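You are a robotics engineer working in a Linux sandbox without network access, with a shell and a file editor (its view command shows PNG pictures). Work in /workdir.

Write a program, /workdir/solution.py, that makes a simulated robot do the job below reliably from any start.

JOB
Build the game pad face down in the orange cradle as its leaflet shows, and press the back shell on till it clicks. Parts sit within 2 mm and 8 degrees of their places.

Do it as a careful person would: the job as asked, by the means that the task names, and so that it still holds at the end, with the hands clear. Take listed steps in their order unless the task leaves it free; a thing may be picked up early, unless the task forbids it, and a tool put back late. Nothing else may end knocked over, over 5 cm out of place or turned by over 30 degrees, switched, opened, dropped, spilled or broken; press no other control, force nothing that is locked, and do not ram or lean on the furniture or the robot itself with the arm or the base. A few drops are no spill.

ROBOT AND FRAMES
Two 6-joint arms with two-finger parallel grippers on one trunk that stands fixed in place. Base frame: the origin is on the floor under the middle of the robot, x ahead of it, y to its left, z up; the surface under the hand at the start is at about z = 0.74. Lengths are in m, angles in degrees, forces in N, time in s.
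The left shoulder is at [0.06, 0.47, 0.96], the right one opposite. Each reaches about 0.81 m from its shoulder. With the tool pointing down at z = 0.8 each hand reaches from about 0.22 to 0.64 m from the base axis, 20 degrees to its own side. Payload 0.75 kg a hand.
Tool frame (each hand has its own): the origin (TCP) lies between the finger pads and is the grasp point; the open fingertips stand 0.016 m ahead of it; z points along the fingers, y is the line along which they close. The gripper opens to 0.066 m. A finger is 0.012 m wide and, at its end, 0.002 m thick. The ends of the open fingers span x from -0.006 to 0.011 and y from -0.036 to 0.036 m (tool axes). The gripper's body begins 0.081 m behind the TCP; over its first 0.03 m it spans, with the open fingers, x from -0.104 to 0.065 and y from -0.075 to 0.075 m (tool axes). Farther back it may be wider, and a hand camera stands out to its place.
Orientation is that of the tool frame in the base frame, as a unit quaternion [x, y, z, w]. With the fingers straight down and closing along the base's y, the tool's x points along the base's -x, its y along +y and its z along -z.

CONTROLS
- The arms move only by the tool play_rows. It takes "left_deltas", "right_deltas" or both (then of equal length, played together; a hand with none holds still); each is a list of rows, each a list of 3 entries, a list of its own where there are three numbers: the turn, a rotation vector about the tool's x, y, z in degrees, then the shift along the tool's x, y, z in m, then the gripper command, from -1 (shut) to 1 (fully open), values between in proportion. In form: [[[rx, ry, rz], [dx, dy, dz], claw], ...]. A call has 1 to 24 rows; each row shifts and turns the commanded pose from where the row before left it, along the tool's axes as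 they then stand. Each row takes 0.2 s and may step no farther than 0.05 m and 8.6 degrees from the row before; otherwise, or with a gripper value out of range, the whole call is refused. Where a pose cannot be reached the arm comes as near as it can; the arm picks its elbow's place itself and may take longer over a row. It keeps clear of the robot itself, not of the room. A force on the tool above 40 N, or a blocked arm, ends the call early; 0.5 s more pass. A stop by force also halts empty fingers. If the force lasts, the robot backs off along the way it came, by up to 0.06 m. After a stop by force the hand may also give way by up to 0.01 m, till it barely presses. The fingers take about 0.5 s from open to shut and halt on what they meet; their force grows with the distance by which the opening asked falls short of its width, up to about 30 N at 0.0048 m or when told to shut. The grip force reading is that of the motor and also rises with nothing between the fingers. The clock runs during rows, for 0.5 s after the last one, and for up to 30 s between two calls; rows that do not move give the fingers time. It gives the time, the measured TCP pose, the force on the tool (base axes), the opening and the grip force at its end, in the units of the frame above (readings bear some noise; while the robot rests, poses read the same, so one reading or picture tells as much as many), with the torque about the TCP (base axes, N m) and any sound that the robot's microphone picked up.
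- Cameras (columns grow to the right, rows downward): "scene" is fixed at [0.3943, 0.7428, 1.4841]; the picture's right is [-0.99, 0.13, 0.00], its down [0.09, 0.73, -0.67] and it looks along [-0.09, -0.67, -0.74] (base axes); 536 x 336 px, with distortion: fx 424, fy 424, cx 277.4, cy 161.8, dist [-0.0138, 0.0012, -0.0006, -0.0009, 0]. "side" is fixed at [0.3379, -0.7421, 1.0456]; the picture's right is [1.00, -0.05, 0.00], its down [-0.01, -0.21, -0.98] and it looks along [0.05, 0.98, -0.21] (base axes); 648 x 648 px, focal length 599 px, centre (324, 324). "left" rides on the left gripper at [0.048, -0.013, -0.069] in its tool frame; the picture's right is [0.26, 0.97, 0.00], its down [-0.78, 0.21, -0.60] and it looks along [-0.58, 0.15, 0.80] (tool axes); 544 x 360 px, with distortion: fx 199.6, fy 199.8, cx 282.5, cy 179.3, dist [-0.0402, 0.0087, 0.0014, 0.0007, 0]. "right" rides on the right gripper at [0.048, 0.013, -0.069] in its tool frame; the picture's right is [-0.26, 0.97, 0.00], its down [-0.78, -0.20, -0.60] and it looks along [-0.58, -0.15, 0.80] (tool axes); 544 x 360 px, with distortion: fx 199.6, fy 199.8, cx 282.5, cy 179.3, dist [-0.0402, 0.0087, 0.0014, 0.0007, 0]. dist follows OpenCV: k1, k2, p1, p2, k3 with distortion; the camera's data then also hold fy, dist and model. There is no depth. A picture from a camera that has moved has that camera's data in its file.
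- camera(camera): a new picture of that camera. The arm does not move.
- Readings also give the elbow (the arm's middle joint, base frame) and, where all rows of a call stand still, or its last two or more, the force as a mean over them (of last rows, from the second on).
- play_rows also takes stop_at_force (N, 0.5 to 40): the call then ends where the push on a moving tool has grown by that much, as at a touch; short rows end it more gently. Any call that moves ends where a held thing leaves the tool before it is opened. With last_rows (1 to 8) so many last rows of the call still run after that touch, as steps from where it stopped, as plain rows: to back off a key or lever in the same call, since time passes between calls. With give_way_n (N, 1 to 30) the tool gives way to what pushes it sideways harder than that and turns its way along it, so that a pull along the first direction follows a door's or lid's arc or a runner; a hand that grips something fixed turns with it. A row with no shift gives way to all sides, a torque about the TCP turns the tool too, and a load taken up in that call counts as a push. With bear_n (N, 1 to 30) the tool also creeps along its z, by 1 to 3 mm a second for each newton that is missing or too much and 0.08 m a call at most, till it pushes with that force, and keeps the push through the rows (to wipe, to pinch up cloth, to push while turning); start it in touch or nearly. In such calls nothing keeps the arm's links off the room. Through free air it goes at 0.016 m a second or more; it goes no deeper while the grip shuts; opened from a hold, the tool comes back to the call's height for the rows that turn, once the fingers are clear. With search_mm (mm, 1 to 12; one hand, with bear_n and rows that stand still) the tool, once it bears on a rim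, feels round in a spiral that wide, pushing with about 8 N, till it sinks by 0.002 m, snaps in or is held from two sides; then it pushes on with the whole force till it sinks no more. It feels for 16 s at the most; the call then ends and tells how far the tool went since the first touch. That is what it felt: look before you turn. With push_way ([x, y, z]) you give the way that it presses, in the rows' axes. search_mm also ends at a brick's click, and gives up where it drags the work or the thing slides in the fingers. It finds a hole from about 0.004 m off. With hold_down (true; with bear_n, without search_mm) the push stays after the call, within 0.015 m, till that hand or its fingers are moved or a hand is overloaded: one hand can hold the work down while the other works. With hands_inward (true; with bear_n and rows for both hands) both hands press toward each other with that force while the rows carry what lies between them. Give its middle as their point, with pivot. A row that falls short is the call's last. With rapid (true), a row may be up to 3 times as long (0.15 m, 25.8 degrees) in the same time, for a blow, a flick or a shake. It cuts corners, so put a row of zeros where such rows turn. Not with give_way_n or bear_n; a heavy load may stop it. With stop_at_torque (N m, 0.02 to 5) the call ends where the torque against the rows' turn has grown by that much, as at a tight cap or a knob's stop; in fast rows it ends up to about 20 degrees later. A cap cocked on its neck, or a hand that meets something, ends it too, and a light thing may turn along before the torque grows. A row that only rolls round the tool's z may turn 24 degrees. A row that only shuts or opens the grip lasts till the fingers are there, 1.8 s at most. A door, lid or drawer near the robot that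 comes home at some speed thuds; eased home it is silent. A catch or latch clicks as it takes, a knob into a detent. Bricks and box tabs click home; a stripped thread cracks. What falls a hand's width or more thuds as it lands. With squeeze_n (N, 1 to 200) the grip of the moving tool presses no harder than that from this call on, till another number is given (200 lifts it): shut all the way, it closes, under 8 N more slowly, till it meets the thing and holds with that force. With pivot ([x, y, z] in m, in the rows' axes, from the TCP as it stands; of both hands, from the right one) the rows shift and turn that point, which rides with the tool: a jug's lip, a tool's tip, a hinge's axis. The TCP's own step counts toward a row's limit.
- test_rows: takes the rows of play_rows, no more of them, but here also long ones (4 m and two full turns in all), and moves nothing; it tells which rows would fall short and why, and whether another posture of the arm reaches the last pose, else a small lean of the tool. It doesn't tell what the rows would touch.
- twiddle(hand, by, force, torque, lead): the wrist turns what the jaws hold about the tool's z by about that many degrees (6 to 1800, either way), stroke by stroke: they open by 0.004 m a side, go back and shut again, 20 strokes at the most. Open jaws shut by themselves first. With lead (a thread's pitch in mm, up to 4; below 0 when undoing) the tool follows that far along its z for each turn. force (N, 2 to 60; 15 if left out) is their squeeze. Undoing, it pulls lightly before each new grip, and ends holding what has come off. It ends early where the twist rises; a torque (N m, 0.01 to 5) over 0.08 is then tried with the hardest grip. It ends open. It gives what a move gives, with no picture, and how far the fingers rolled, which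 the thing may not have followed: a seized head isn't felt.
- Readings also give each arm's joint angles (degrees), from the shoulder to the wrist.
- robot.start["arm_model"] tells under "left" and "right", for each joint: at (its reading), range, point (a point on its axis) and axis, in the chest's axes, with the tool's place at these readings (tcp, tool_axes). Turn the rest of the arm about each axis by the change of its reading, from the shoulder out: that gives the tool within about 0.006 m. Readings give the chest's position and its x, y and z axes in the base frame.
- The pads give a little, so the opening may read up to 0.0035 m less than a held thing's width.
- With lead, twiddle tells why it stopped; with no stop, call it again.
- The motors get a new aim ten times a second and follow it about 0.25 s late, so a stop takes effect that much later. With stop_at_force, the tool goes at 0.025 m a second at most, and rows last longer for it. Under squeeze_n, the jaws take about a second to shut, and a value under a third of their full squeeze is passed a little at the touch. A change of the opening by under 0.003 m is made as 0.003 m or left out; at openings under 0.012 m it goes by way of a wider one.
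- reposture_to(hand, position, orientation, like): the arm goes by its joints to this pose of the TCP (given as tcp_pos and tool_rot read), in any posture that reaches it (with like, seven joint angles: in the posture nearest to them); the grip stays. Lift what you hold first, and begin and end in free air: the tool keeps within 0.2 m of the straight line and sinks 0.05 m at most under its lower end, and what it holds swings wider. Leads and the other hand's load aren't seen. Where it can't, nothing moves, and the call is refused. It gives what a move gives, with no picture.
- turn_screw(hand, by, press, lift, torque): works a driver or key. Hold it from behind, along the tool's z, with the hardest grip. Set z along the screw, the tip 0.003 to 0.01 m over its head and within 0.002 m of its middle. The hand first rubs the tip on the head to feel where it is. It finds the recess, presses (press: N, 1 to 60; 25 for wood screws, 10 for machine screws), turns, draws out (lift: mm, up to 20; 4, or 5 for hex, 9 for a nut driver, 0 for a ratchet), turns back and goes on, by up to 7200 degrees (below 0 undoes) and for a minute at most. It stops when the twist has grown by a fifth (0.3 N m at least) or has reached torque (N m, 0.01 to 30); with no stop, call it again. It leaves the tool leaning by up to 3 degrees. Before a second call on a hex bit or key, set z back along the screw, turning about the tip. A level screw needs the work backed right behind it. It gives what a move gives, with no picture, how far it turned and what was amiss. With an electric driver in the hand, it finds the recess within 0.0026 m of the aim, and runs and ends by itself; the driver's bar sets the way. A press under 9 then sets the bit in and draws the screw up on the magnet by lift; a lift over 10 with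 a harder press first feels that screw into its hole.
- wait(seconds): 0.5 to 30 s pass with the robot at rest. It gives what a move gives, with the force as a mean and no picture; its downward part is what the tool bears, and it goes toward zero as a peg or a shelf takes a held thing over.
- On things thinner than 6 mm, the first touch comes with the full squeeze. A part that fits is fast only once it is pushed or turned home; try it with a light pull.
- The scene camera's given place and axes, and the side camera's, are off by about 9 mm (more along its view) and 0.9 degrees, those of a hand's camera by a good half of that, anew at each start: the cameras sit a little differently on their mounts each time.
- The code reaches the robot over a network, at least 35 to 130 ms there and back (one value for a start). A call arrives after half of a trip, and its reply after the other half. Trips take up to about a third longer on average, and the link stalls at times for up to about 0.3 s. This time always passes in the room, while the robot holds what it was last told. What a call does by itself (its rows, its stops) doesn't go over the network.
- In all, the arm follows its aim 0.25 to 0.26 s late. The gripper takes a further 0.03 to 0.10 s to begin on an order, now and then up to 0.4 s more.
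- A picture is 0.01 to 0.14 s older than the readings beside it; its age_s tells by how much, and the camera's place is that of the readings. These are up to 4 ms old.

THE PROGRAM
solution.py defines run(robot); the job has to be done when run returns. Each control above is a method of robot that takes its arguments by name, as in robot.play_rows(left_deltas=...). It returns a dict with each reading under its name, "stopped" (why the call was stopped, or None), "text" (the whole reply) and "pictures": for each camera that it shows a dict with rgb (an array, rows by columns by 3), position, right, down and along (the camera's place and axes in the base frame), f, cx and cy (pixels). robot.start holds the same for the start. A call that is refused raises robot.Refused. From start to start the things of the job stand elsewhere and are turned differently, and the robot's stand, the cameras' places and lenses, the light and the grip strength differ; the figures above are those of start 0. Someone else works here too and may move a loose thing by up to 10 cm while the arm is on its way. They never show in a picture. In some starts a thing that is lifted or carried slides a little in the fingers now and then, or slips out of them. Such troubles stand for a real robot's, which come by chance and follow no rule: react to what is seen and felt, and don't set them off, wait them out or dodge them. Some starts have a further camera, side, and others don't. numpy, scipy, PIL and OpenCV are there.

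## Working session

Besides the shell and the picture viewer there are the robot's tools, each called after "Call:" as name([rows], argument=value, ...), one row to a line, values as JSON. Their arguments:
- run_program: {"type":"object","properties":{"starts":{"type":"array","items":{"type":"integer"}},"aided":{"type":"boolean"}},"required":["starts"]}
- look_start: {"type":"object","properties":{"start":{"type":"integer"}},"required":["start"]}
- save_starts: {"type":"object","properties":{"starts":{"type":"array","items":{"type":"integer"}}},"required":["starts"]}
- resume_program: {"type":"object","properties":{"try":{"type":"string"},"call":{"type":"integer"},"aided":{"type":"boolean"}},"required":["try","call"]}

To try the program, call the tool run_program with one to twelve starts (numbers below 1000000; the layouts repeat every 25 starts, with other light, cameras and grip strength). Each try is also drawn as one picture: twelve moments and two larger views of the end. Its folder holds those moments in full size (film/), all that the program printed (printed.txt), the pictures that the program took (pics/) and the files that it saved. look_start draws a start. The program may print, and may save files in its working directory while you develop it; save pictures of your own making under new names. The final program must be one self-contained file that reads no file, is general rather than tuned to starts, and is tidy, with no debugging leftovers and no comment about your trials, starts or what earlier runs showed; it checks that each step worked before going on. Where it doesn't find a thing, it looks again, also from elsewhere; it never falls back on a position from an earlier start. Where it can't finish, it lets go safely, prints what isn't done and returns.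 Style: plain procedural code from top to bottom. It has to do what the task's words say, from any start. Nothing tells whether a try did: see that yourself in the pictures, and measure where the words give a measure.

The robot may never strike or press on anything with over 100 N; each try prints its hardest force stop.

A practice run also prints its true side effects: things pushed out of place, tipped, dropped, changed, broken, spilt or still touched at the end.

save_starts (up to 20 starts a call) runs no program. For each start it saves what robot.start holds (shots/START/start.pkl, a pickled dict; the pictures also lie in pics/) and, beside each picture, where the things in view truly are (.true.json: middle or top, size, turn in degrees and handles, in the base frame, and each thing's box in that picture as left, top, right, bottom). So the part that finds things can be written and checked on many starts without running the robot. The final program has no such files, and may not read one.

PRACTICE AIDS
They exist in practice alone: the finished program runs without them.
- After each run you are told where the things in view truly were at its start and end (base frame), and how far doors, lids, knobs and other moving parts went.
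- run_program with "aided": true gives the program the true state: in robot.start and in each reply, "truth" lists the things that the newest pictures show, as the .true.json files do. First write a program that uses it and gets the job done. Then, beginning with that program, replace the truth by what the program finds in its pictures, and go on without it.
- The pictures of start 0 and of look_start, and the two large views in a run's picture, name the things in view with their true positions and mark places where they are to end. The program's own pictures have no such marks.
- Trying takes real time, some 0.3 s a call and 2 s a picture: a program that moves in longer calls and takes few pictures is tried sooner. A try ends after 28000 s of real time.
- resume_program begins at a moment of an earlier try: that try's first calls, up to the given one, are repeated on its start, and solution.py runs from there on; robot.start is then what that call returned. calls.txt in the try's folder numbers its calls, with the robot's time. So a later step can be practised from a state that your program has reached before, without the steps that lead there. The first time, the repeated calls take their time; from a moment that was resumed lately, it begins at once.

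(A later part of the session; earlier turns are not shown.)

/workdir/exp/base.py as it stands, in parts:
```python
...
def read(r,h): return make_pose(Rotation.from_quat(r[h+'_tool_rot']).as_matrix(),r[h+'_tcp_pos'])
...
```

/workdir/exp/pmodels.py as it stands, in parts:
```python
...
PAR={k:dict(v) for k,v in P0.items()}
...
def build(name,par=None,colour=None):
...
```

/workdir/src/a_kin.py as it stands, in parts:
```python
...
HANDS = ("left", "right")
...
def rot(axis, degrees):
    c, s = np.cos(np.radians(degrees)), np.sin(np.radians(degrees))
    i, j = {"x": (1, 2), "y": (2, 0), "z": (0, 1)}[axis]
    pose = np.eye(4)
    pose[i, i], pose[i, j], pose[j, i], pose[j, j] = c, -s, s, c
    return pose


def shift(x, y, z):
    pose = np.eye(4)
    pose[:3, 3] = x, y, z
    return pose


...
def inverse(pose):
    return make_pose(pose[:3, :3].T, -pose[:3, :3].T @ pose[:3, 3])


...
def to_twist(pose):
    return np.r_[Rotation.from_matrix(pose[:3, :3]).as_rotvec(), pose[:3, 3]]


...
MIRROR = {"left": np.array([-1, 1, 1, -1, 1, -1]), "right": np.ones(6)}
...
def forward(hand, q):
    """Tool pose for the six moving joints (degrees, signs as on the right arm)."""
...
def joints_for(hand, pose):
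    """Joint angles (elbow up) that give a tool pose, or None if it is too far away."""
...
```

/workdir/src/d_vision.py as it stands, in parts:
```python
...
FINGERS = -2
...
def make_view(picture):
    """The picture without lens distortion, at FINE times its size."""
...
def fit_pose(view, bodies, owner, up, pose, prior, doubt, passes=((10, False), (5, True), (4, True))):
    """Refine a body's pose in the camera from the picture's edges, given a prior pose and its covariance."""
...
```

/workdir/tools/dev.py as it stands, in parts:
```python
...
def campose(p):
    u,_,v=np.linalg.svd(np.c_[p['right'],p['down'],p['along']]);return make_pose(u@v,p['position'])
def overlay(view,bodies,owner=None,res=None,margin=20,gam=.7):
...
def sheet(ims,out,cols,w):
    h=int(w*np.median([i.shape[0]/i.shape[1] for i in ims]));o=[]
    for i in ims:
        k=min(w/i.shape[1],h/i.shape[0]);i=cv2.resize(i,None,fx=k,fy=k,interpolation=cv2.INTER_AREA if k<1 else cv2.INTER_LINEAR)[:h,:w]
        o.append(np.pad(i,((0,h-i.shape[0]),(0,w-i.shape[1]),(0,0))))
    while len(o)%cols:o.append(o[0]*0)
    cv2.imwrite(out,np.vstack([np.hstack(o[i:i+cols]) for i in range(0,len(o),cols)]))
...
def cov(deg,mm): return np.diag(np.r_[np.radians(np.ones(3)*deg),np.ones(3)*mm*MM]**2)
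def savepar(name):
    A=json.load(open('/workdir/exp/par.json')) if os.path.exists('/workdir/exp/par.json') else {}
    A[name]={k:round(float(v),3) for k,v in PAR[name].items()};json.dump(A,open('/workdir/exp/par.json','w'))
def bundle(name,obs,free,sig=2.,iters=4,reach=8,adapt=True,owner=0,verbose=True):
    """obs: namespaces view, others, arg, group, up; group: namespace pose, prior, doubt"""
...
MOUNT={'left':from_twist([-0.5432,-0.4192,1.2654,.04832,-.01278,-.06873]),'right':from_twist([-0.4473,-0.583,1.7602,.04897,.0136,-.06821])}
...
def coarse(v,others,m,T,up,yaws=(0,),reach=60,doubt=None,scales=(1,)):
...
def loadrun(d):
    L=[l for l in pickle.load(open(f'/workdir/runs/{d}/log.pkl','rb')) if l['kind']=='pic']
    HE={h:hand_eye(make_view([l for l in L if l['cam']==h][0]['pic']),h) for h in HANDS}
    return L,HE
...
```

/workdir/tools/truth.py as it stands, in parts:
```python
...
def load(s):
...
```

View /workdir/v/a.png

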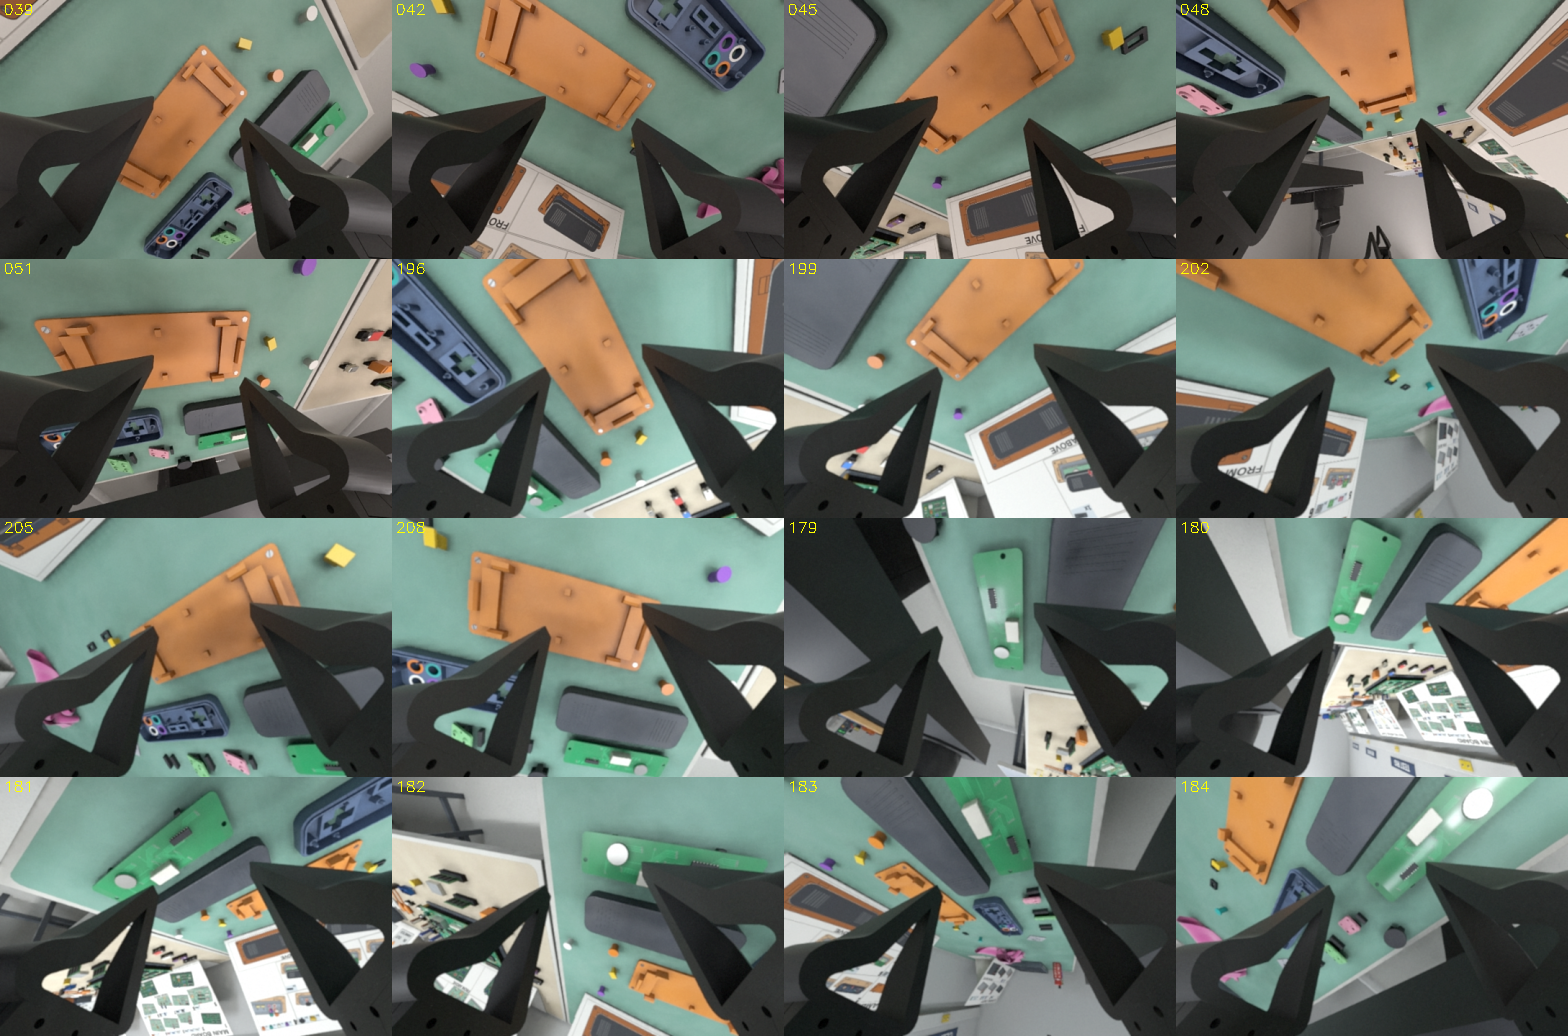

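```bash
cd /workdir && cat > exp/t6.py <<'E'
exec(open('/workdir/tools/dev.py').read())
L6,HE6=loadrun('006_start8');L5,HE5=loadrun('005_start1')
def mk(name,sets,arg=None,yaws=(-4,0,4),reach=70,deg=3):
    obs=[]
    for L,HE,idx,W in sets:
        for i in idx:
            l=L[i];h=l['cam'];v=make_view(l['pic']);C=HE[h]@inverse(read(l['r'],h));oth=[(FINGERS,build('finger',colour=.066),HE[h])]
            r=coarse(v,oth,build(name,colour=arg),C@W,C[:3,2],yaws=yaws,scales=(.93,1,1.07),reach=reach,doubt=cov(deg,6))
            if r and r.share>.15: obs.append(SimpleNamespace(view=v,others=oth,arg=arg,group=SimpleNamespace(pose=r.pose,prior=C@W,doubt=cov(4,10)),up=C[:3,2],i=i))
    return obs
def fit(name,obs,fixed):
    free=[k for k in PAR[name] if k not in fixed]
    bundle(name,obs,free,reach=16,adapt=False,verbose=False);bundle(name,obs,free,reach=8,verbose=False)
    m=np.median([o.share for o in obs]);print(name,np.array([o.share for o in obs]));obs=[o for o in obs if o.share>m*.85]
    bundle(name,obs,free,reach=5,iters=2);savepar(name);return obs
W=lambda x,y,yaw,z=.74:shift(x,y,z)@rot('z',yaw)
ims=[]
def ov(name,obs,ix): ims.extend(overlay(o.view,o.others+[(0,build(name,colour=o.arg),o.group.pose)],0) for o in [obs[i%len(obs)] for i in ix])
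if sys.argv[1]=='a':
    o=fit('cradle',mk('cradle',[(L6,HE6,list(range(39,53))+list(range(195,209,2)),W(.468,.023,-90)),(L5,HE5,[62,102,105],W(.45,-.06,-90))]),['L']);ov('cradle',o,[1,3,-1])
    o=fit('back',mk('back',[(L6,HE6,list(range(31,39))+list(range(187,195)),W(.353,-.065,-90))]),['L','H']);ov('back',o,[1])
    sheet(ims,'v/a.png',2,700)
else:
    PAR['board'].update(qy=6,q2y=6)
    o=fit('board',mk('board',[(L6,HE6,range(179,187),W(.281,-.08,-91,.748)),(L5,HE5,range(84,91),W(.265,-.186,-73,.748))]),['qx','q2x']);ov('board',o,[0,2,-1,-2])
    o=fit('dpad',mk('dpad',[(L6,HE6,range(19,25),W(.311,.294,-118)),(L5,HE5,range(50,56),W(.263,.099,-70,.748))]),['py']);ov('dpad',o,[0,-1])
    o=fit('bpad',mk('bpad',[(L5,HE5,[10,20,22,24,50,56,57,58],W(.279,.027,-87,.748))]),['py']);ov('bpad',o,[-1])
    PAR['mpad'].update(px=12,py=7,a=9.5,b=-7)
    o=fit('mpad',mk('mpad',[(L5,HE5,list(range(78,84))+[69,70,21],W(.247,-.031,-111))]),['px']);ov('mpad',o,[2])
    o=fit('dkey',mk('dkey',[(L6,HE6,range(155,158),W(.225,.027,-83)),(L5,HE5,range(29,35),W(.479,.237,-80))]),['D']);ov('dkey',o,[-2,-4])
    o=fit('mkey',mk('mkey',[(L6,HE6,range(13,19),W(.505,.165,-179)),(L6,HE6,range(167,173),W(.469,-.096,31)),(L5,HE5,range(38,44),W(.323,.219,103))]),['L']);ov('mkey',o,[-1])
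    o=fit('button',mk('button',[(L5,HE5,range(69,72),W(.227,-.079,0)),(L6,HE6,range(158,161),W(.411,-.103,0))],'orange')+mk('button',[(L5,HE5,range(72,75),W(.354,-.24,0)),(L6,HE6,range(161,164),W(.433,-.179,0))],'white')+mk('button',[(L5,HE5,[75,76,77,107,109],W(.513,-.125,0)),(L6,HE6,range(164,167),W(.545,-.111,0))],'purple'),['D']);ov('button',o,[-4])
    sheet(ims,'v/b.png',4,390)
E
export OMP_NUM_THREADS=1 OPENBLAS_NUM_THREADS=1; python3 exp/t6.py a > v/a.txt & python3 exp/t6.py b; wait; cat v/a.txt
```

```text
board [0.72 0.81 0.73 0.88 0.82 0.93 0.85 0.63 0.74 0.58 0.68 0.81 0.76 0.74]
share 0.78 mad 0.33 maxstep 0.21
share 0.78 mad 0.33 maxstep 0.05
L=152.92(±0.2) W=43.15 R=5.17(±0.2) H=9.68 qy=6.02 q2y=5.94 hD=4.65 cx=0.08 cy=10.90 cL=27.67 cW=13.58 cH=18.63(±0.2) kx=38.11(±0.2) ky=-5.98 kD=20.19 kH=14.54(±0.2) ix=-35.91 iy=-7.91 iL=19.93(±0.2) iW=5.57 iH=12.91(±0.2)
dpad [0.96 0.92 0.94 0.89 0.87 0.86 0.92 0.86 0.91 0.96 0.78 0.87]
share 0.89 mad 0.16 maxstep 0.12
share 0.89 mad 0.16 maxstep 0.12
L=38.22 W=46.09 R=3.15 H=2.23 hD=3.66 a=10.01 b=9.50 D=11.34 d=5.69 dH=4.20 pD=4.80 pH=4.33
bpad [0.85 0.81 0.85 0.79 0.94 0.88 0.82 0.94]
share 0.86 mad 0.18 maxstep 0.09
share 0.86 mad 0.18 maxstep 0.12
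L=38.14 W=46.11 R=3.10 H=5.89(±0.3) hD=3.78 a=9.99 b=10.00 D=11.26 d=5.82 dH=7.83(±0.3) pD=4.83 pH=8.05(±0.3)
mpad [1.   0.98 0.97 0.91 0.89 0.98 1.   0.99 1.  ]
share 0.96 mad 0.13 maxstep 0.10
share 0.96 mad 0.13 maxstep 0.11
L=36.18(±0.2) W=26.03(±0.2) R=3.09 H=0.89 py=8.00 hD=3.63 a=9.51 b=-6.01 D=11.47 d=5.81 dH=2.82 pD=4.79 pH=2.90
dkey [0.89 0.87 0.79 0.81 0.79 0.9  0.98 0.99 0.92]
share 0.88 mad 0.18 maxstep 0.04
share 0.88 mad 0.18 maxstep 0.00
S=25.13(±0.2) A=8.25(±0.2) h=12.41(±0.3) H=14.61(±0.2)
mkey [0.98 0.99 0.92 0.9  1.   0.89 1.   1.   0.88 0.99 1.   0.77 0.79 0.82 0.93 1.   1.   1.  ]
share 0.96 mad 0.21 maxstep 0.07
share 0.96 mad 0.21 maxstep 0.03
W=9.38 l=11.42(±0.3) w=5.40(±0.3) h=11.36(±0.3) H=13.79(±0.3)
button [1.   0.92 1.   1.   1.   0.96 0.85 0.89 0.84 0.94 1.   0.78 1.   0.95 0.98 0.43 0.53 1.   1.   1.  ]
share 0.96 mad 0.16 maxstep 0.32
share 0.96 mad 0.15 maxstep 0.09
d=11.01(±0.2) h=12.41(±0.3) H=14.36(±0.3)
cradle [0.97 0.87 0.96 0.93 0.94 0.98 0.94 0.96 0.98 0.98 0.88 0.85 0.96 0.98 0.94 0.97 0.96 0.93 0.92 0.93 0.88 0.41 0.96 0.93]
share 0.94 mad 0.22 maxstep 0.06
share 0.94 mad 0.22 maxstep 0.02
W=85.44 R=6.03 H=5.35(±0.2) sx=95.04 sy=34.65 sD=5.72 sH=1.25 rx=76.68 rL=18.19 rW=59.01 rH=11.50(±0.2) ex=86.21 eT=7.23 eW=28.58 eH=17.86(±0.2) eC=2.52 eCz=3.20 gx=65.45 gL=16.38 gy=30.02 gT=7.22 gH=17.84(±0.2) cy=26.11 cL=6.01 cW=6.79 cH=11.36(±0.2)
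back [0.9  1.   0.99 0.96 0.92 1.   1.   0.61 0.9  0.98 1.   1.   0.94 0.94 0.98 0.87]
share 0.95 mad 0.21 maxstep 0.10
share 0.96 mad 0.21 maxstep 0.09
W=57.90 R=12.66 h=17.27 tL=167.29 tW=57.11 tR=13.06(±0.3)
```

View /workdir/v/a.png

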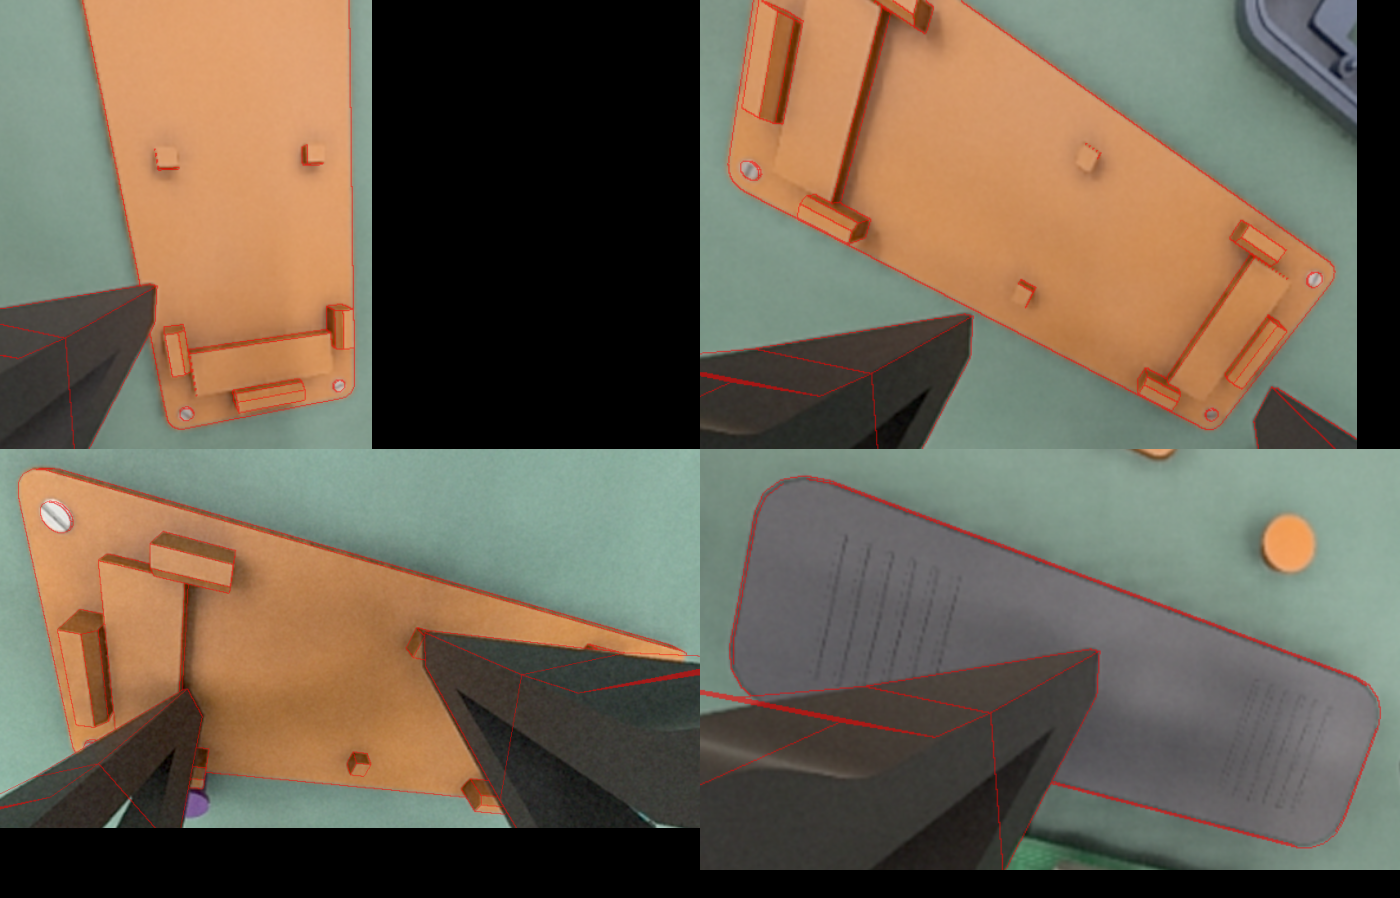

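View /workdir/v/b.png

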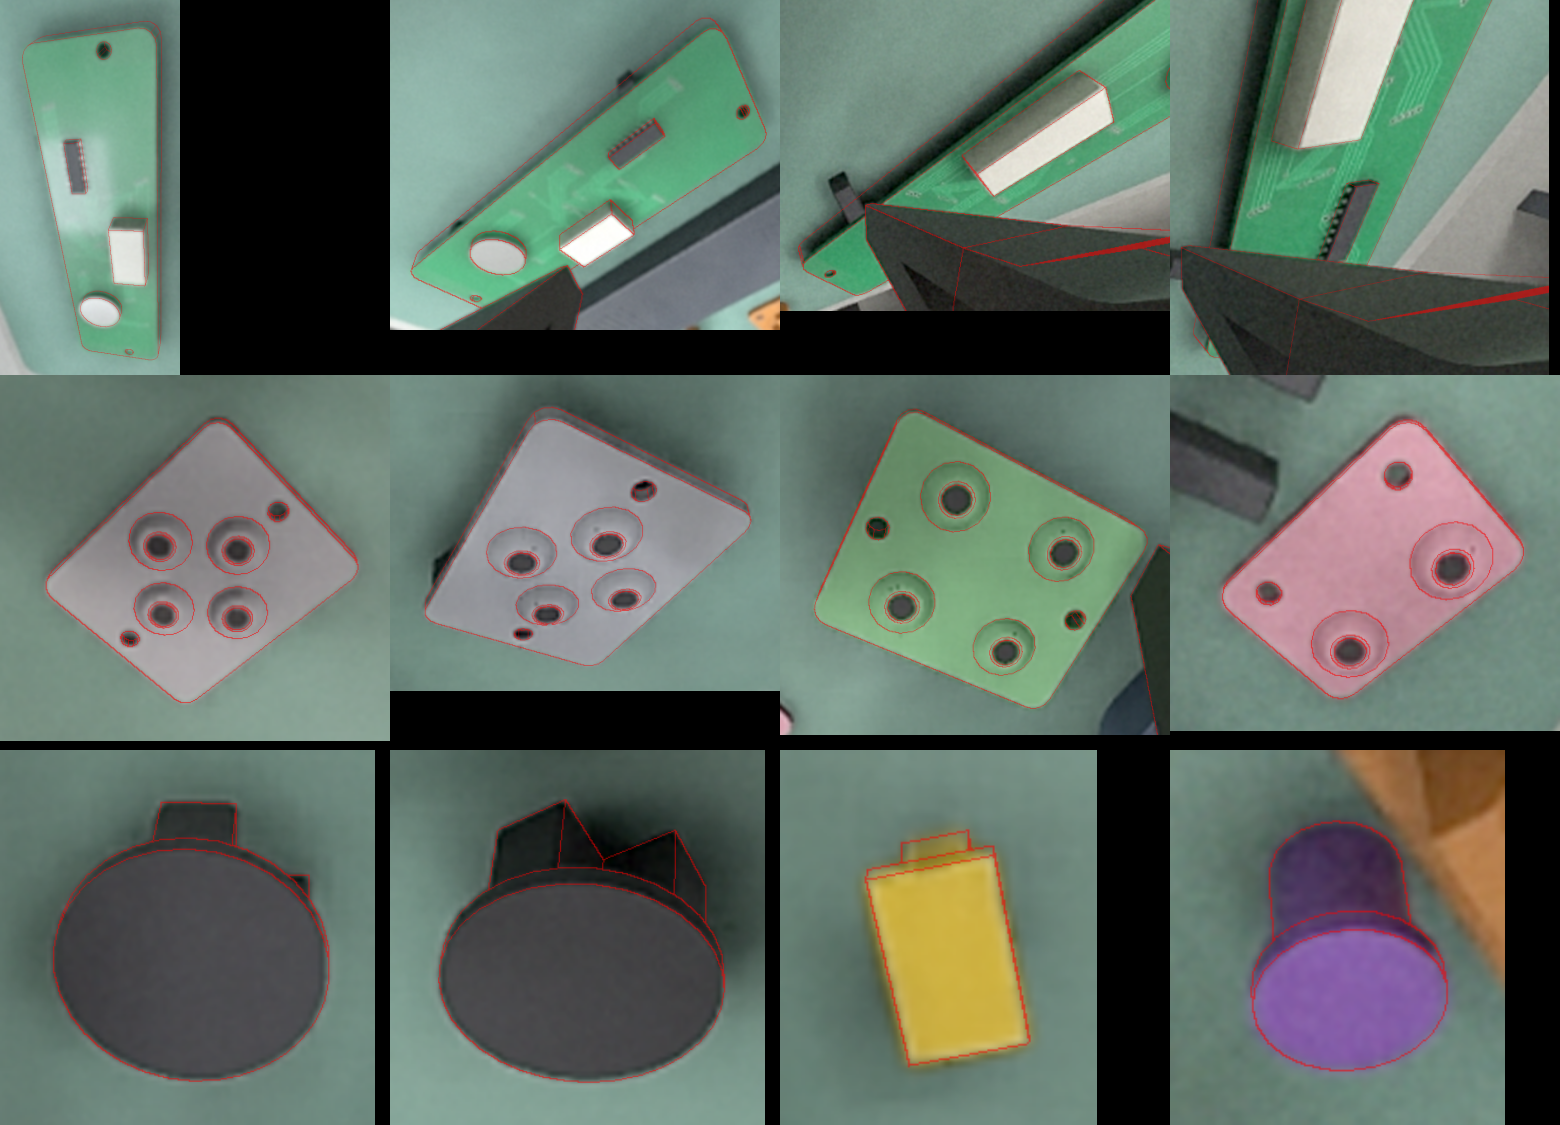

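```bash
cd /workdir && cat > exp/t7.py <<'E'
exec(open('/workdir/tools/dev.py').read())
PAR['cradle'].update(L=200,W=84,R=6,H=5,sx=93.1,sy=34,sD=5.6,sH=1.2,rx=75,rL=18,rW=58,rH=11,ex=84.5,eT=7,eW=28,eH=17.4,eC=2.5,eCz=3.1,gx=64.1,gL=16,gy=29.5,gT=7,gH=17.4,cy=25.6,cL=6,cW=6.6,cH=11);savepar('cradle')
PAR['back'].update(W=58,R=12.8,h=16,tL=167.6,tW=57.6,tR=12.8,H=16.8);savepar('back')
PAR['board'].update(L=153,W=43,R=5,H=1.8,qy=6,q2y=6,cx=0,cy=11,cL=27.8,cW=13.8,cH=10.8,kx=38,ky=-6,kD=20,kH=6.7,ix=-36,iy=-8,iL=20,iW=5.6,iH=5);savepar('board')
for n in('dpad','bpad','mpad'): PAR[n].update(L=round(PAR[n]['L']),W=round(PAR[n]['W']),R=3,H=2,hD=3.7,D=11.4,d=5.8,dH=3.95,pD=4.8,pH=4.1);savepar(n)
L,HE=loadrun('006_start8')
B={'shell':(build('shell',colour=['purple','white','teal','orange']),shift(.357,.136,.74)@rot('z',-90)),'cradle':(build('cradle'),shift(.468,.023,.74)@rot('z',-90)),'back':(build('back'),shift(.353,-.065,.74)@rot('z',-90))}
out=[]
for i,l in enumerate(L):
    h=l['cam']
    if h!=sys.argv[1]: continue
    n={'front shell':'shell','cradle':'cradle','back shell':'back'}.get(l['tag'],'cradle' if 'ramp' in l['tag'] else None)
    if n is None: continue
    v=make_view(l['pic']);C=HE[h]@inverse(read(l['r'],h));oth=[(FINGERS,build('finger',colour=.066),HE[h])];m,W=B[n]
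    r=coarse(v,oth,m,C@W,C[:3,2],scales=(.95,1.05),reach=70)
    if not r: continue
    r=fit_pose(v,oth+[(0,m,r.pose)],0,C[:3,2],r.pose,r.pose,cov(10,30))
    out.append(dict(i=i,n=n,tag=l['tag'],Z=r.pose,info=r.information,share=r.share,r=l['r'],cmd=l['cmd'],cam=campose(l['pic'])))
pickle.dump((out,HE[sys.argv[1]],{n:b[1] for n,b in B.items()}),open(f'exp/k6{sys.argv[1]}.pkl','wb'))
print(np.sort([o['share'] for o in out])[:12])
E
export OMP_NUM_THREADS=1 OPENBLAS_NUM_THREADS=1; python3 exp/t7.py left & sleep 3; python3 exp/t7.py right; wait
cat > exp/t8.py <<'E'
exec(open('/workdir/tools/dev.py').read())
for h in HANDS:
    O,HE,W=pickle.load(open(f'exp/k6{h}.pkl','rb'))
    for j in range(6):
        R=[o for o in O if o['tag']==f'ramp{j}']
        qc=np.array([joints_for(h,o['cmd']) for o in R]);qr=np.array([np.delete(o['r'][h+'_joint angles'],2)*MIRROR[h] for o in R])
        qm=np.array([joints_for(h,o['cam']@inverse(MOUNT[h])) for o in R])
        T=[inverse(o['Z'])@HE for o in R];q0=qm[0];e=np.eye(6)[j]
        J=to_twist(inverse(forward(h,q0))@forward(h,q0+e));w=np.array([.03]*3+[1]*3)
        qt=np.array([((to_twist(inverse(T[0])@t)-to_twist(inverse(forward(h,q0))@forward(h,q)))*w)@(J*w)/((J*w)@(J*w)) for t,q in zip(T,qm)])
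        print(h,j,qc[-1,j].round());print(' cmd ',qc[:,j]-qc[-1,j]);print(' read',qm[:,j]-qc[-1,j]);print(' t-r ',qt)
E
python3 exp/t8.py
```

```text
[0.64 0.68 0.85 0.88 0.89 0.89 0.9  0.91 0.91 0.91 0.91 0.92]
[0.28 0.3  0.32 0.32 0.33 0.58 0.65 0.68 0.68 0.83 0.84 0.85]
left 0 -48.0
 cmd  [ 0.4  0.8  1.2  1.   0.8  0.6  0.4  0.2  0.  -0.4 -0.2  0.   0.2  0.4  0.6  0.8  0. ]
 read [ 0.35  0.77  1.07  1.14  1.14  0.93  0.74  0.73  0.45 -0.05 -0.04 -0.05  0.08  0.26  0.52  0.54  0.51]
 t-r  [ 0.    0.    0.    0.01  0.01  0.   -0.    0.    0.01 -0.01 -0.02 -0.01 -0.    0.    0.02 -0.    0.01]
left 1 48.0
 cmd  [ 0.6  1.2  1.8  1.5  1.2  0.9  0.6  0.3  0.  -0.6 -0.3  0.   0.3  0.6  0.9  1.2  0. ]
 read [0.4  1.   1.58 1.59 1.58 1.54 1.59 1.6  1.58 1.37 1.3  1.33 1.32 1.3  1.23 1.28 1.27]
 t-r  [ 0.   -0.03 -0.07 -0.02 -0.02 -0.02 -0.01 -0.01 -0.02 -0.02 -0.01  0.52 -0.02 -0.02 -0.02 -0.02 -0.01]
left 2 62.0
 cmd  [ 0.6  1.2  1.8  1.5  1.2  0.9  0.6  0.3  0.  -0.6 -0.3  0.   0.3  0.6  0.9  1.2  0. ]
 read [ 0.34  0.38  0.91  1.08  0.9   0.8   0.48  0.32  0.07 -0.36 -0.35 -0.42 -0.36  0.2   0.84  0.85  0.5 ]
 t-r  [ 0.   -0.01 -0.02 -0.03  0.01  0.07 -0.03 -0.03 -0.03 -0.03  1.83 -0.01 -0.01 -0.01 -0.   -0.02 -0.05]
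left 3 -4.0
 cmd  [ 1.   2.   3.   2.5  2.   1.5  1.   0.5  0.  -1.  -0.5  0.   0.5  1.   1.5  2.   0. ]
 read [ 1.06  2.14  3.02  3.01  2.45  1.88  1.41  0.96  0.35 -0.7  -0.4  -0.05  0.31  1.18  1.67  2.03  0.5 ]
 t-r  [ 0.    0.    0.09  0.05  0.05  5.78  0.11  0.04  0.04  0.08 -0.05 -0.02 -0.03  0.06  0.05  0.02  0.04]
left 4 55.0
 cmd  [ 1.   2.   3.   2.5  2.   1.5  1.   0.5  0.  -1.  -0.5  0.   0.5  1.   1.5  2.   0. ]
 read [ 1.04  2.16  3.07  2.6   2.17  2.04  1.48  1.32  0.38 -0.9  -0.58  0.01  0.45  0.89  1.35  1.78  0.65]
 t-r  [ 0.    0.01 -0.02  0.02 -0.02  0.03  0.15  0.04  0.06  5.38  5.27  0.02 -0.05 -0.03  0.    0.03  0.01]
left 5 14.0
 cmd  [ 1.   2.   3.   2.5  2.   1.5  1.   0.5  0.  -1.  -0.5  0.   0.5  1.   1.5  2.   0. ]
 read [ 0.69  1.91  2.81  2.81  2.4   1.95  1.24  0.65  0.13 -0.74 -0.74 -0.55  0.2   0.22  1.05  1.84  0.57]
 t-r  [ 0.    0.01 -0.01 -0.   -0.02 -0.   -0.    0.04 -0.02 -0.   -0.02 -0.01  0.   -0.03 -0.02 -0.03 -0.  ]
right 0 51.0
 cmd  [ 0.4  0.8  1.2  1.   0.8  0.6  0.4  0.2  0.  -0.4 -0.2  0.   0.2  0.4  0.6  0.8  0. ]
 read [ 0.3   0.7   1.04  1.03  1.03  0.96  0.69  0.46  0.41 -0.12 -0.12 -0.11 -0.04  0.19  0.41  0.54  0.14]
 t-r  [ 0.    0.    0.    0.02  0.02  0.02  0.   -0.01  0.    0.01  0.    0.01 -0.01  0.    0.   -0.01  0.02]
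right 1 56.0
 cmd  [ 0.6  1.2  1.8  1.5  1.2  0.9  0.6  0.3  0.  -0.6 -0.3  0.   0.3  0.6  0.9  1.2  0. ]
 read [1.12 1.19 2.17 2.29 2.18 2.16 2.15 2.15 2.2  0.99 0.98 0.93 0.89 0.92 0.97 1.24 1.24]
 t-r  [ 0.    0.01 -0.02  0.03  0.01  0.02  0.02  0.02  0.01  0.01  0.01  0.01  0.    0.01  0.01  0.01  0.02]
right 2 46.0
 cmd  [ 0.6  1.2  1.8  1.5  1.2  0.9  0.6  0.3  0.  -0.6 -0.3  0.   0.3  0.6  0.9  1.2  0. ]
 read [ 0.52  0.39  0.95  0.97  0.86  0.65  0.15  0.08 -0.76 -1.6  -1.56 -0.61 -0.74 -0.36  0.6   0.76 -0.7 ]
 t-r  [0.   0.03 0.03 0.05 0.04 0.07 0.04 0.2  0.06 0.04 0.05 0.07 0.06 0.06 0.01 0.02 0.05]
right 3 3.0
 cmd  [ 1.   2.   3.   2.5  2.   1.5  1.   0.5  0.  -1.  -0.5  0.   0.5  1.   1.5  2.   0. ]
 read [ 0.68  1.82  2.81  2.42  2.08  1.68  1.21  0.6   0.2  -0.85 -0.73 -0.12  0.37  0.83  1.35  1.74 -0.03]
 t-r  [ 0.    0.04 -0.02  0.03  0.06  0.06  0.06  0.02 -0.02  0.03 -0.01  0.05  0.01  0.   -0.06  0.06 -0.01]
right 4 63.0
 cmd  [ 1.   2.   3.   2.5  2.   1.5  1.   0.5  0.  -1.  -0.5  0.   0.5  1.   1.5  2.   0. ]
 read [ 1.6   2.36  3.48  2.83  2.64  2.62  1.4   1.02  0.99 -0.65  0.    0.21  0.53  1.38  1.46  2.14  0.95]
 t-r  [0.   0.09 0.05 0.04 0.09 0.13 0.11 0.12 0.13 0.08 0.04 0.11 0.08 0.03 0.02 0.1  0.12]
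right 5 -10.0
 cmd  [ 1.   2.   3.   2.5  2.   1.5  1.   0.5  0.  -1.  -0.5  0.   0.5  1.   1.5  2.   0. ]
 read [ 0.56  1.79  2.66  2.66  2.34  1.8   1.28  0.99  0.57 -0.69 -0.57 -0.57  0.31  0.48  1.35  1.45  0.67]
 t-r  [ 0.   -0.03 -0.01 -0.01 -0.25  0.02 -0.01  0.04 -0.02 -0.    0.02  0.02 -0.   -0.    0.    0.04  0.  ]
```

```bash
cd /workdir && cat > exp/t9.py <<'E'
exec(open('/workdir/tools/dev.py').read())
from scipy.optimize import least_squares
def loads(q):
    T=forward('right',q);up,fo=np.radians(q[1]+11.23),np.radians(q[1]+q[2]);e=1e-3
    D=np.array([(forward('right',q+e*np.eye(6)[j])[2,:3]-T[2,:3])/np.radians(e) for j in range(6)])
    return -D[:,2],D[:,0],np.sin(up),np.sin(fo)
for h in HANDS:
    O,HE,W=pickle.load(open(f'exp/k6{h}.pkl','rb'))
    O=[o for o in O if o['share']>.8 and 'ramp' not in o['tag']]
    print(h)
    rows=[]
    for o in O:
        q=joints_for(h,o['cam']@inverse(MOUNT[h]));T=W[o['n']]@inverse(o['Z'])@HE;qt=joints_for(h,T)
        a,b,u,f=loads(q)
        if qt is not None: rows.append((q[3],o['n'][:2],q.round(),qt-q,a[3:5],b[3:]))
    for r in sorted(rows,key=lambda r:r[2][5]): print(*r[1:])
E
python3 exp/t9.py
```

```text
left
cr [ -44.   50.   58.  -17.   53. -159.] [-0.48  4.11 -7.98  2.22  5.52  0.16] [0.22 0.31] [-0.18 -0.85  0.14]
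sh [ -50.   58.   43.   -5.  103. -157.] [ 0.11  1.52 -3.01  1.53  3.5   2.07] [ 0.08 -0.42] [-0.4  -0.83  0.24]
sh [ -63.   31.   94.   32.   50. -130.] [ 0.41  0.48 -0.98  1.09  1.99  3.  ] [-0.33  0.01] [-0.71 -0.58 -0.28]
ba [ -57.   48.   67.   -7.   55. -113.] [ -1.61   6.52 -12.72   2.33   7.73  -0.56] [0.1  0.17] [-0.8  -0.38 -0.11]
cr [ -35.   57.   45.  -24.   84. -108.] [ -0.6    7.11 -14.16   1.29   8.31  -1.46] [ 0.4  -0.12] [-0.84 -0.27  0.23]
cr [-46.  43.  68.   7.  58. -95.] [-0.4   3.91 -7.62  1.27  5.68  2.16] [-0.09  0.19] [-0.93 -0.08 -0.2 ]
ba [-71.  48.  68.  39.  63. -76.] [-0.    0.76 -1.45  1.71  2.39  2.35] [-0.5  -0.07] [-0.62  0.2   0.21]
ba [-49.  55.  50. -23.  79. -68.] [ 0.29  0.82 -1.12  1.2   1.74  2.38] [ 0.38 -0.09] [-0.85  0.34 -0.06]
ba [-71.  53.  64.  41.  44. -49.] [-0.09  0.65 -1.06  2.08  1.95  1.95] [-0.41  0.17] [-0.23  0.52  0.26]
sh [-50.  50.  59.   0.  97. -42.] [ 0.11  1.29 -2.47  1.69  2.8   2.26] [-0.01 -0.43] [-0.64  0.67  0.29]
cr [-46.  43.  72.   4.  51. -36.] [-0.52  3.58 -6.99  1.4   5.16  1.86] [-0.05  0.25] [-0.5   0.78 -0.1 ]
cr [-47.  59.  39. -11.  68. -13.] [ -0.46   8.56 -16.99   1.99   9.51   0.35] [0.18 0.24] [-0.29  0.93 -0.24]
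sh [-53.  46.  69.  14.  93. -11.] [ 0.14  1.18 -2.13  1.67  2.48  2.59] [-0.22 -0.48] [-0.17  0.83  0.31]
sh [-46.  24. 102.   3.  53.  28.] [-0.05  0.88 -1.5   1.56  2.33  1.99] [-0.03  0.  ] [0.4  0.88 0.04]
ba [-60.  52.  55.   2.  71.  48.] [ 0.32  0.77 -1.14  0.69  1.72  2.5 ] [-0.04  0.04] [0.72 0.67 0.06]
sh [-57.  36.  83.  17.  69.  52.] [ 0.16  0.92 -1.65  1.18  2.41  2.63] [-0.24 -0.16] [0.71 0.59 0.03]
cr [-40.  37.  86. -26.  32.  58.] [-0.99  2.53 -5.08  4.02  3.47 -1.49] [0.19 0.34] [0.47 0.45 0.1 ]
cr [-45.  49.  63. -21.  45.  66.] [-0.61  3.96 -8.09  2.97  5.58 -0.64] [0.24 0.34] [0.7  0.35 0.18]
ba [-70.  62.  37.  24.  67.  94.] [-0.44  3.79 -7.    1.8   5.72  3.57] [-0.37  0.2 ] [ 0.89 -0.06  0.17]
cr [-36.  44.  75. -38.  48. 107.] [-0.82  3.34 -6.86  3.43  4.69 -1.82] [0.41 0.11] [ 0.77 -0.25  0.26]
cr [-36.  50.  59. -25.  68. 116.] [-0.93  4.21 -8.47  2.21  5.56 -0.76] [0.37 0.02] [ 0.83 -0.41  0.19]
cr [-44.  43.  76.   2.  48. 122.] [-0.58  3.27 -6.35  1.13  5.16  1.81] [-0.03  0.24] [ 0.73 -0.52  0.18]
sh [-35.  36.  86. -25.  74. 143.] [-0.13  0.76 -1.53  1.59  2.56  1.56] [ 0.34 -0.32] [ 0.54 -0.7   0.09]
cr [-45.  56.  44. -12.  68. 150.] [ -0.55   7.04 -13.97   1.83   8.73   0.13] [0.19 0.19] [ 0.54 -0.84  0.27]
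sh [-45.  40.  73.  -7.  85. 163.] [ 0.04  0.9  -1.71  1.46  2.82  2.03] [ 0.11 -0.31] [ 0.28 -0.9   0.02]
cr [-49.  51.  56.   2.  59. 168.] [-0.36  4.35 -8.42  1.17  5.89  1.92] [-0.03  0.26] [ 0.18 -0.94  0.01]
right
ba [  56.   47.   60.  -10.   90. -157.] [-0.79  2.15 -4.14  0.61  4.06 -2.73] [ 0.16 -0.31] [-0.37 -0.86  0.27]
cr [  54.   54.   53.  -17.   58. -147.] [-1.25 -1.56  2.87 -0.01 -0.7  -1.81] [0.23 0.24] [-0.38 -0.78  0.1 ]
cr [  48.   56.   47.    5.   64. -142.] [-1.34 -1.22  2.24  0.35  0.19 -2.48] [-0.07  0.23] [-0.63 -0.76 -0.2 ]
cr [  38.   52.   59.   39.   58. -111.] [-1.37 -0.04 -0.33 -0.38  2.44 -1.69] [-0.5   0.09] [-0.79 -0.29 -0.29]
ba [  56.   36.   80.   -8.   67. -103.] [-0.6   0.96 -2.04  0.81  2.54 -2.14] [ 0.11 -0.07] [-0.85 -0.23  0.09]
ba [ 47.  24. 109.  39.  25. -95.] [-0.28  0.22 -0.56  0.42  1.5  -1.74] [-0.2   0.23] [-0.6  -0.08 -0.27]
cr [ 55.  49.  65. -23.  45. -94.] [-1.39 -1.2   2.16  0.58 -0.6  -2.51] [0.25 0.31] [-0.83 -0.06 -0.29]
cr [ 55.  61.  33. -19.  81. -49.] [-1.06 -1.88  3.44 -0.29 -0.98 -1.38] [0.32 0.09] [-0.74  0.62 -0.29]
cr [ 51.  56.  50. -11.  66. -20.] [-1.05 -1.29  2.41 -0.66 -0.88 -1.53] [0.17 0.13] [-0.4   0.91 -0.22]
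cr [ 48.  59.  45.  19.  52. -19.] [-1.27 -1.34  2.41  0.64  0.02 -3.05] [-0.25  0.37] [-0.11  0.82  0.18]
ba [57. 46. 67. -2. 69. -3.] [ 0.14  0.34 -0.88 -0.85  1.04 -0.62] [ 0.03 -0.03] [-0.05  1.   -0.04]
ba [55. 57. 42.  7. 90. 28.] [-0.19  1.84 -3.61 -0.42  2.86 -0.69] [-0.13 -0.15] [0.46 0.87 0.04]
cr [ 56.  56.  51. -17.  49.  35.] [-1.2  -1.78  3.31 -0.32 -1.41 -1.69] [0.2  0.39] [0.38 0.72 0.  ]
cr [ 55.  49.  62. -23.  51.  69.] [-1.15 -1.11  1.87 -0.68 -0.3  -1.37] [0.28 0.27] [0.72 0.32 0.12]
cr [49. 59. 35.  1. 76. 77.] [-1.15 -1.67  3.01 -0.63 -0.62 -1.92] [-0.01  0.18] [0.97 0.22 0.18]
ba [ 63.  41.  79. -21.  58. 101.] [-0.04 -0.2   0.12 -0.93  0.48 -0.61] [0.26 0.01] [ 0.83 -0.18  0.07]
ba [ 47.  45.  71.  23.  69. 104.] [ 0.05  0.41 -0.99 -1.09  1.44 -0.47] [-0.33 -0.11] [ 0.77 -0.22 -0.19]
cr [ 48.  53.  53.   0.  63. 108.] [-1.22 -1.41  2.5  -0.52 -0.54 -2.07] [-0.   0.2] [ 0.92 -0.3   0.19]
cr [ 50.  47.  64.  -8.  54. 136.] [-1.23 -1.36  2.39 -0.53 -0.61 -1.86] [0.1  0.26] [ 0.69 -0.69  0.28]
ba [ 46.  37.  88.  31.  48. 138.] [-0.87  0.79 -1.35  0.61  2.83 -1.41] [-0.31  0.04] [ 0.26 -0.67 -0.28]
cr [ 52.  65.  30.  -2.  71. 159.] [-1.32 -3.07  5.9   0.07 -2.09 -2.12] [0.04 0.25] [ 0.37 -0.9   0.13]
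cr [ 40.  52.  57.  22.  62. 160.] [-1.35 -0.71  1.13 -0.34  1.1  -2.36] [-0.32  0.13] [ 0.15 -0.87 -0.3 ]
```

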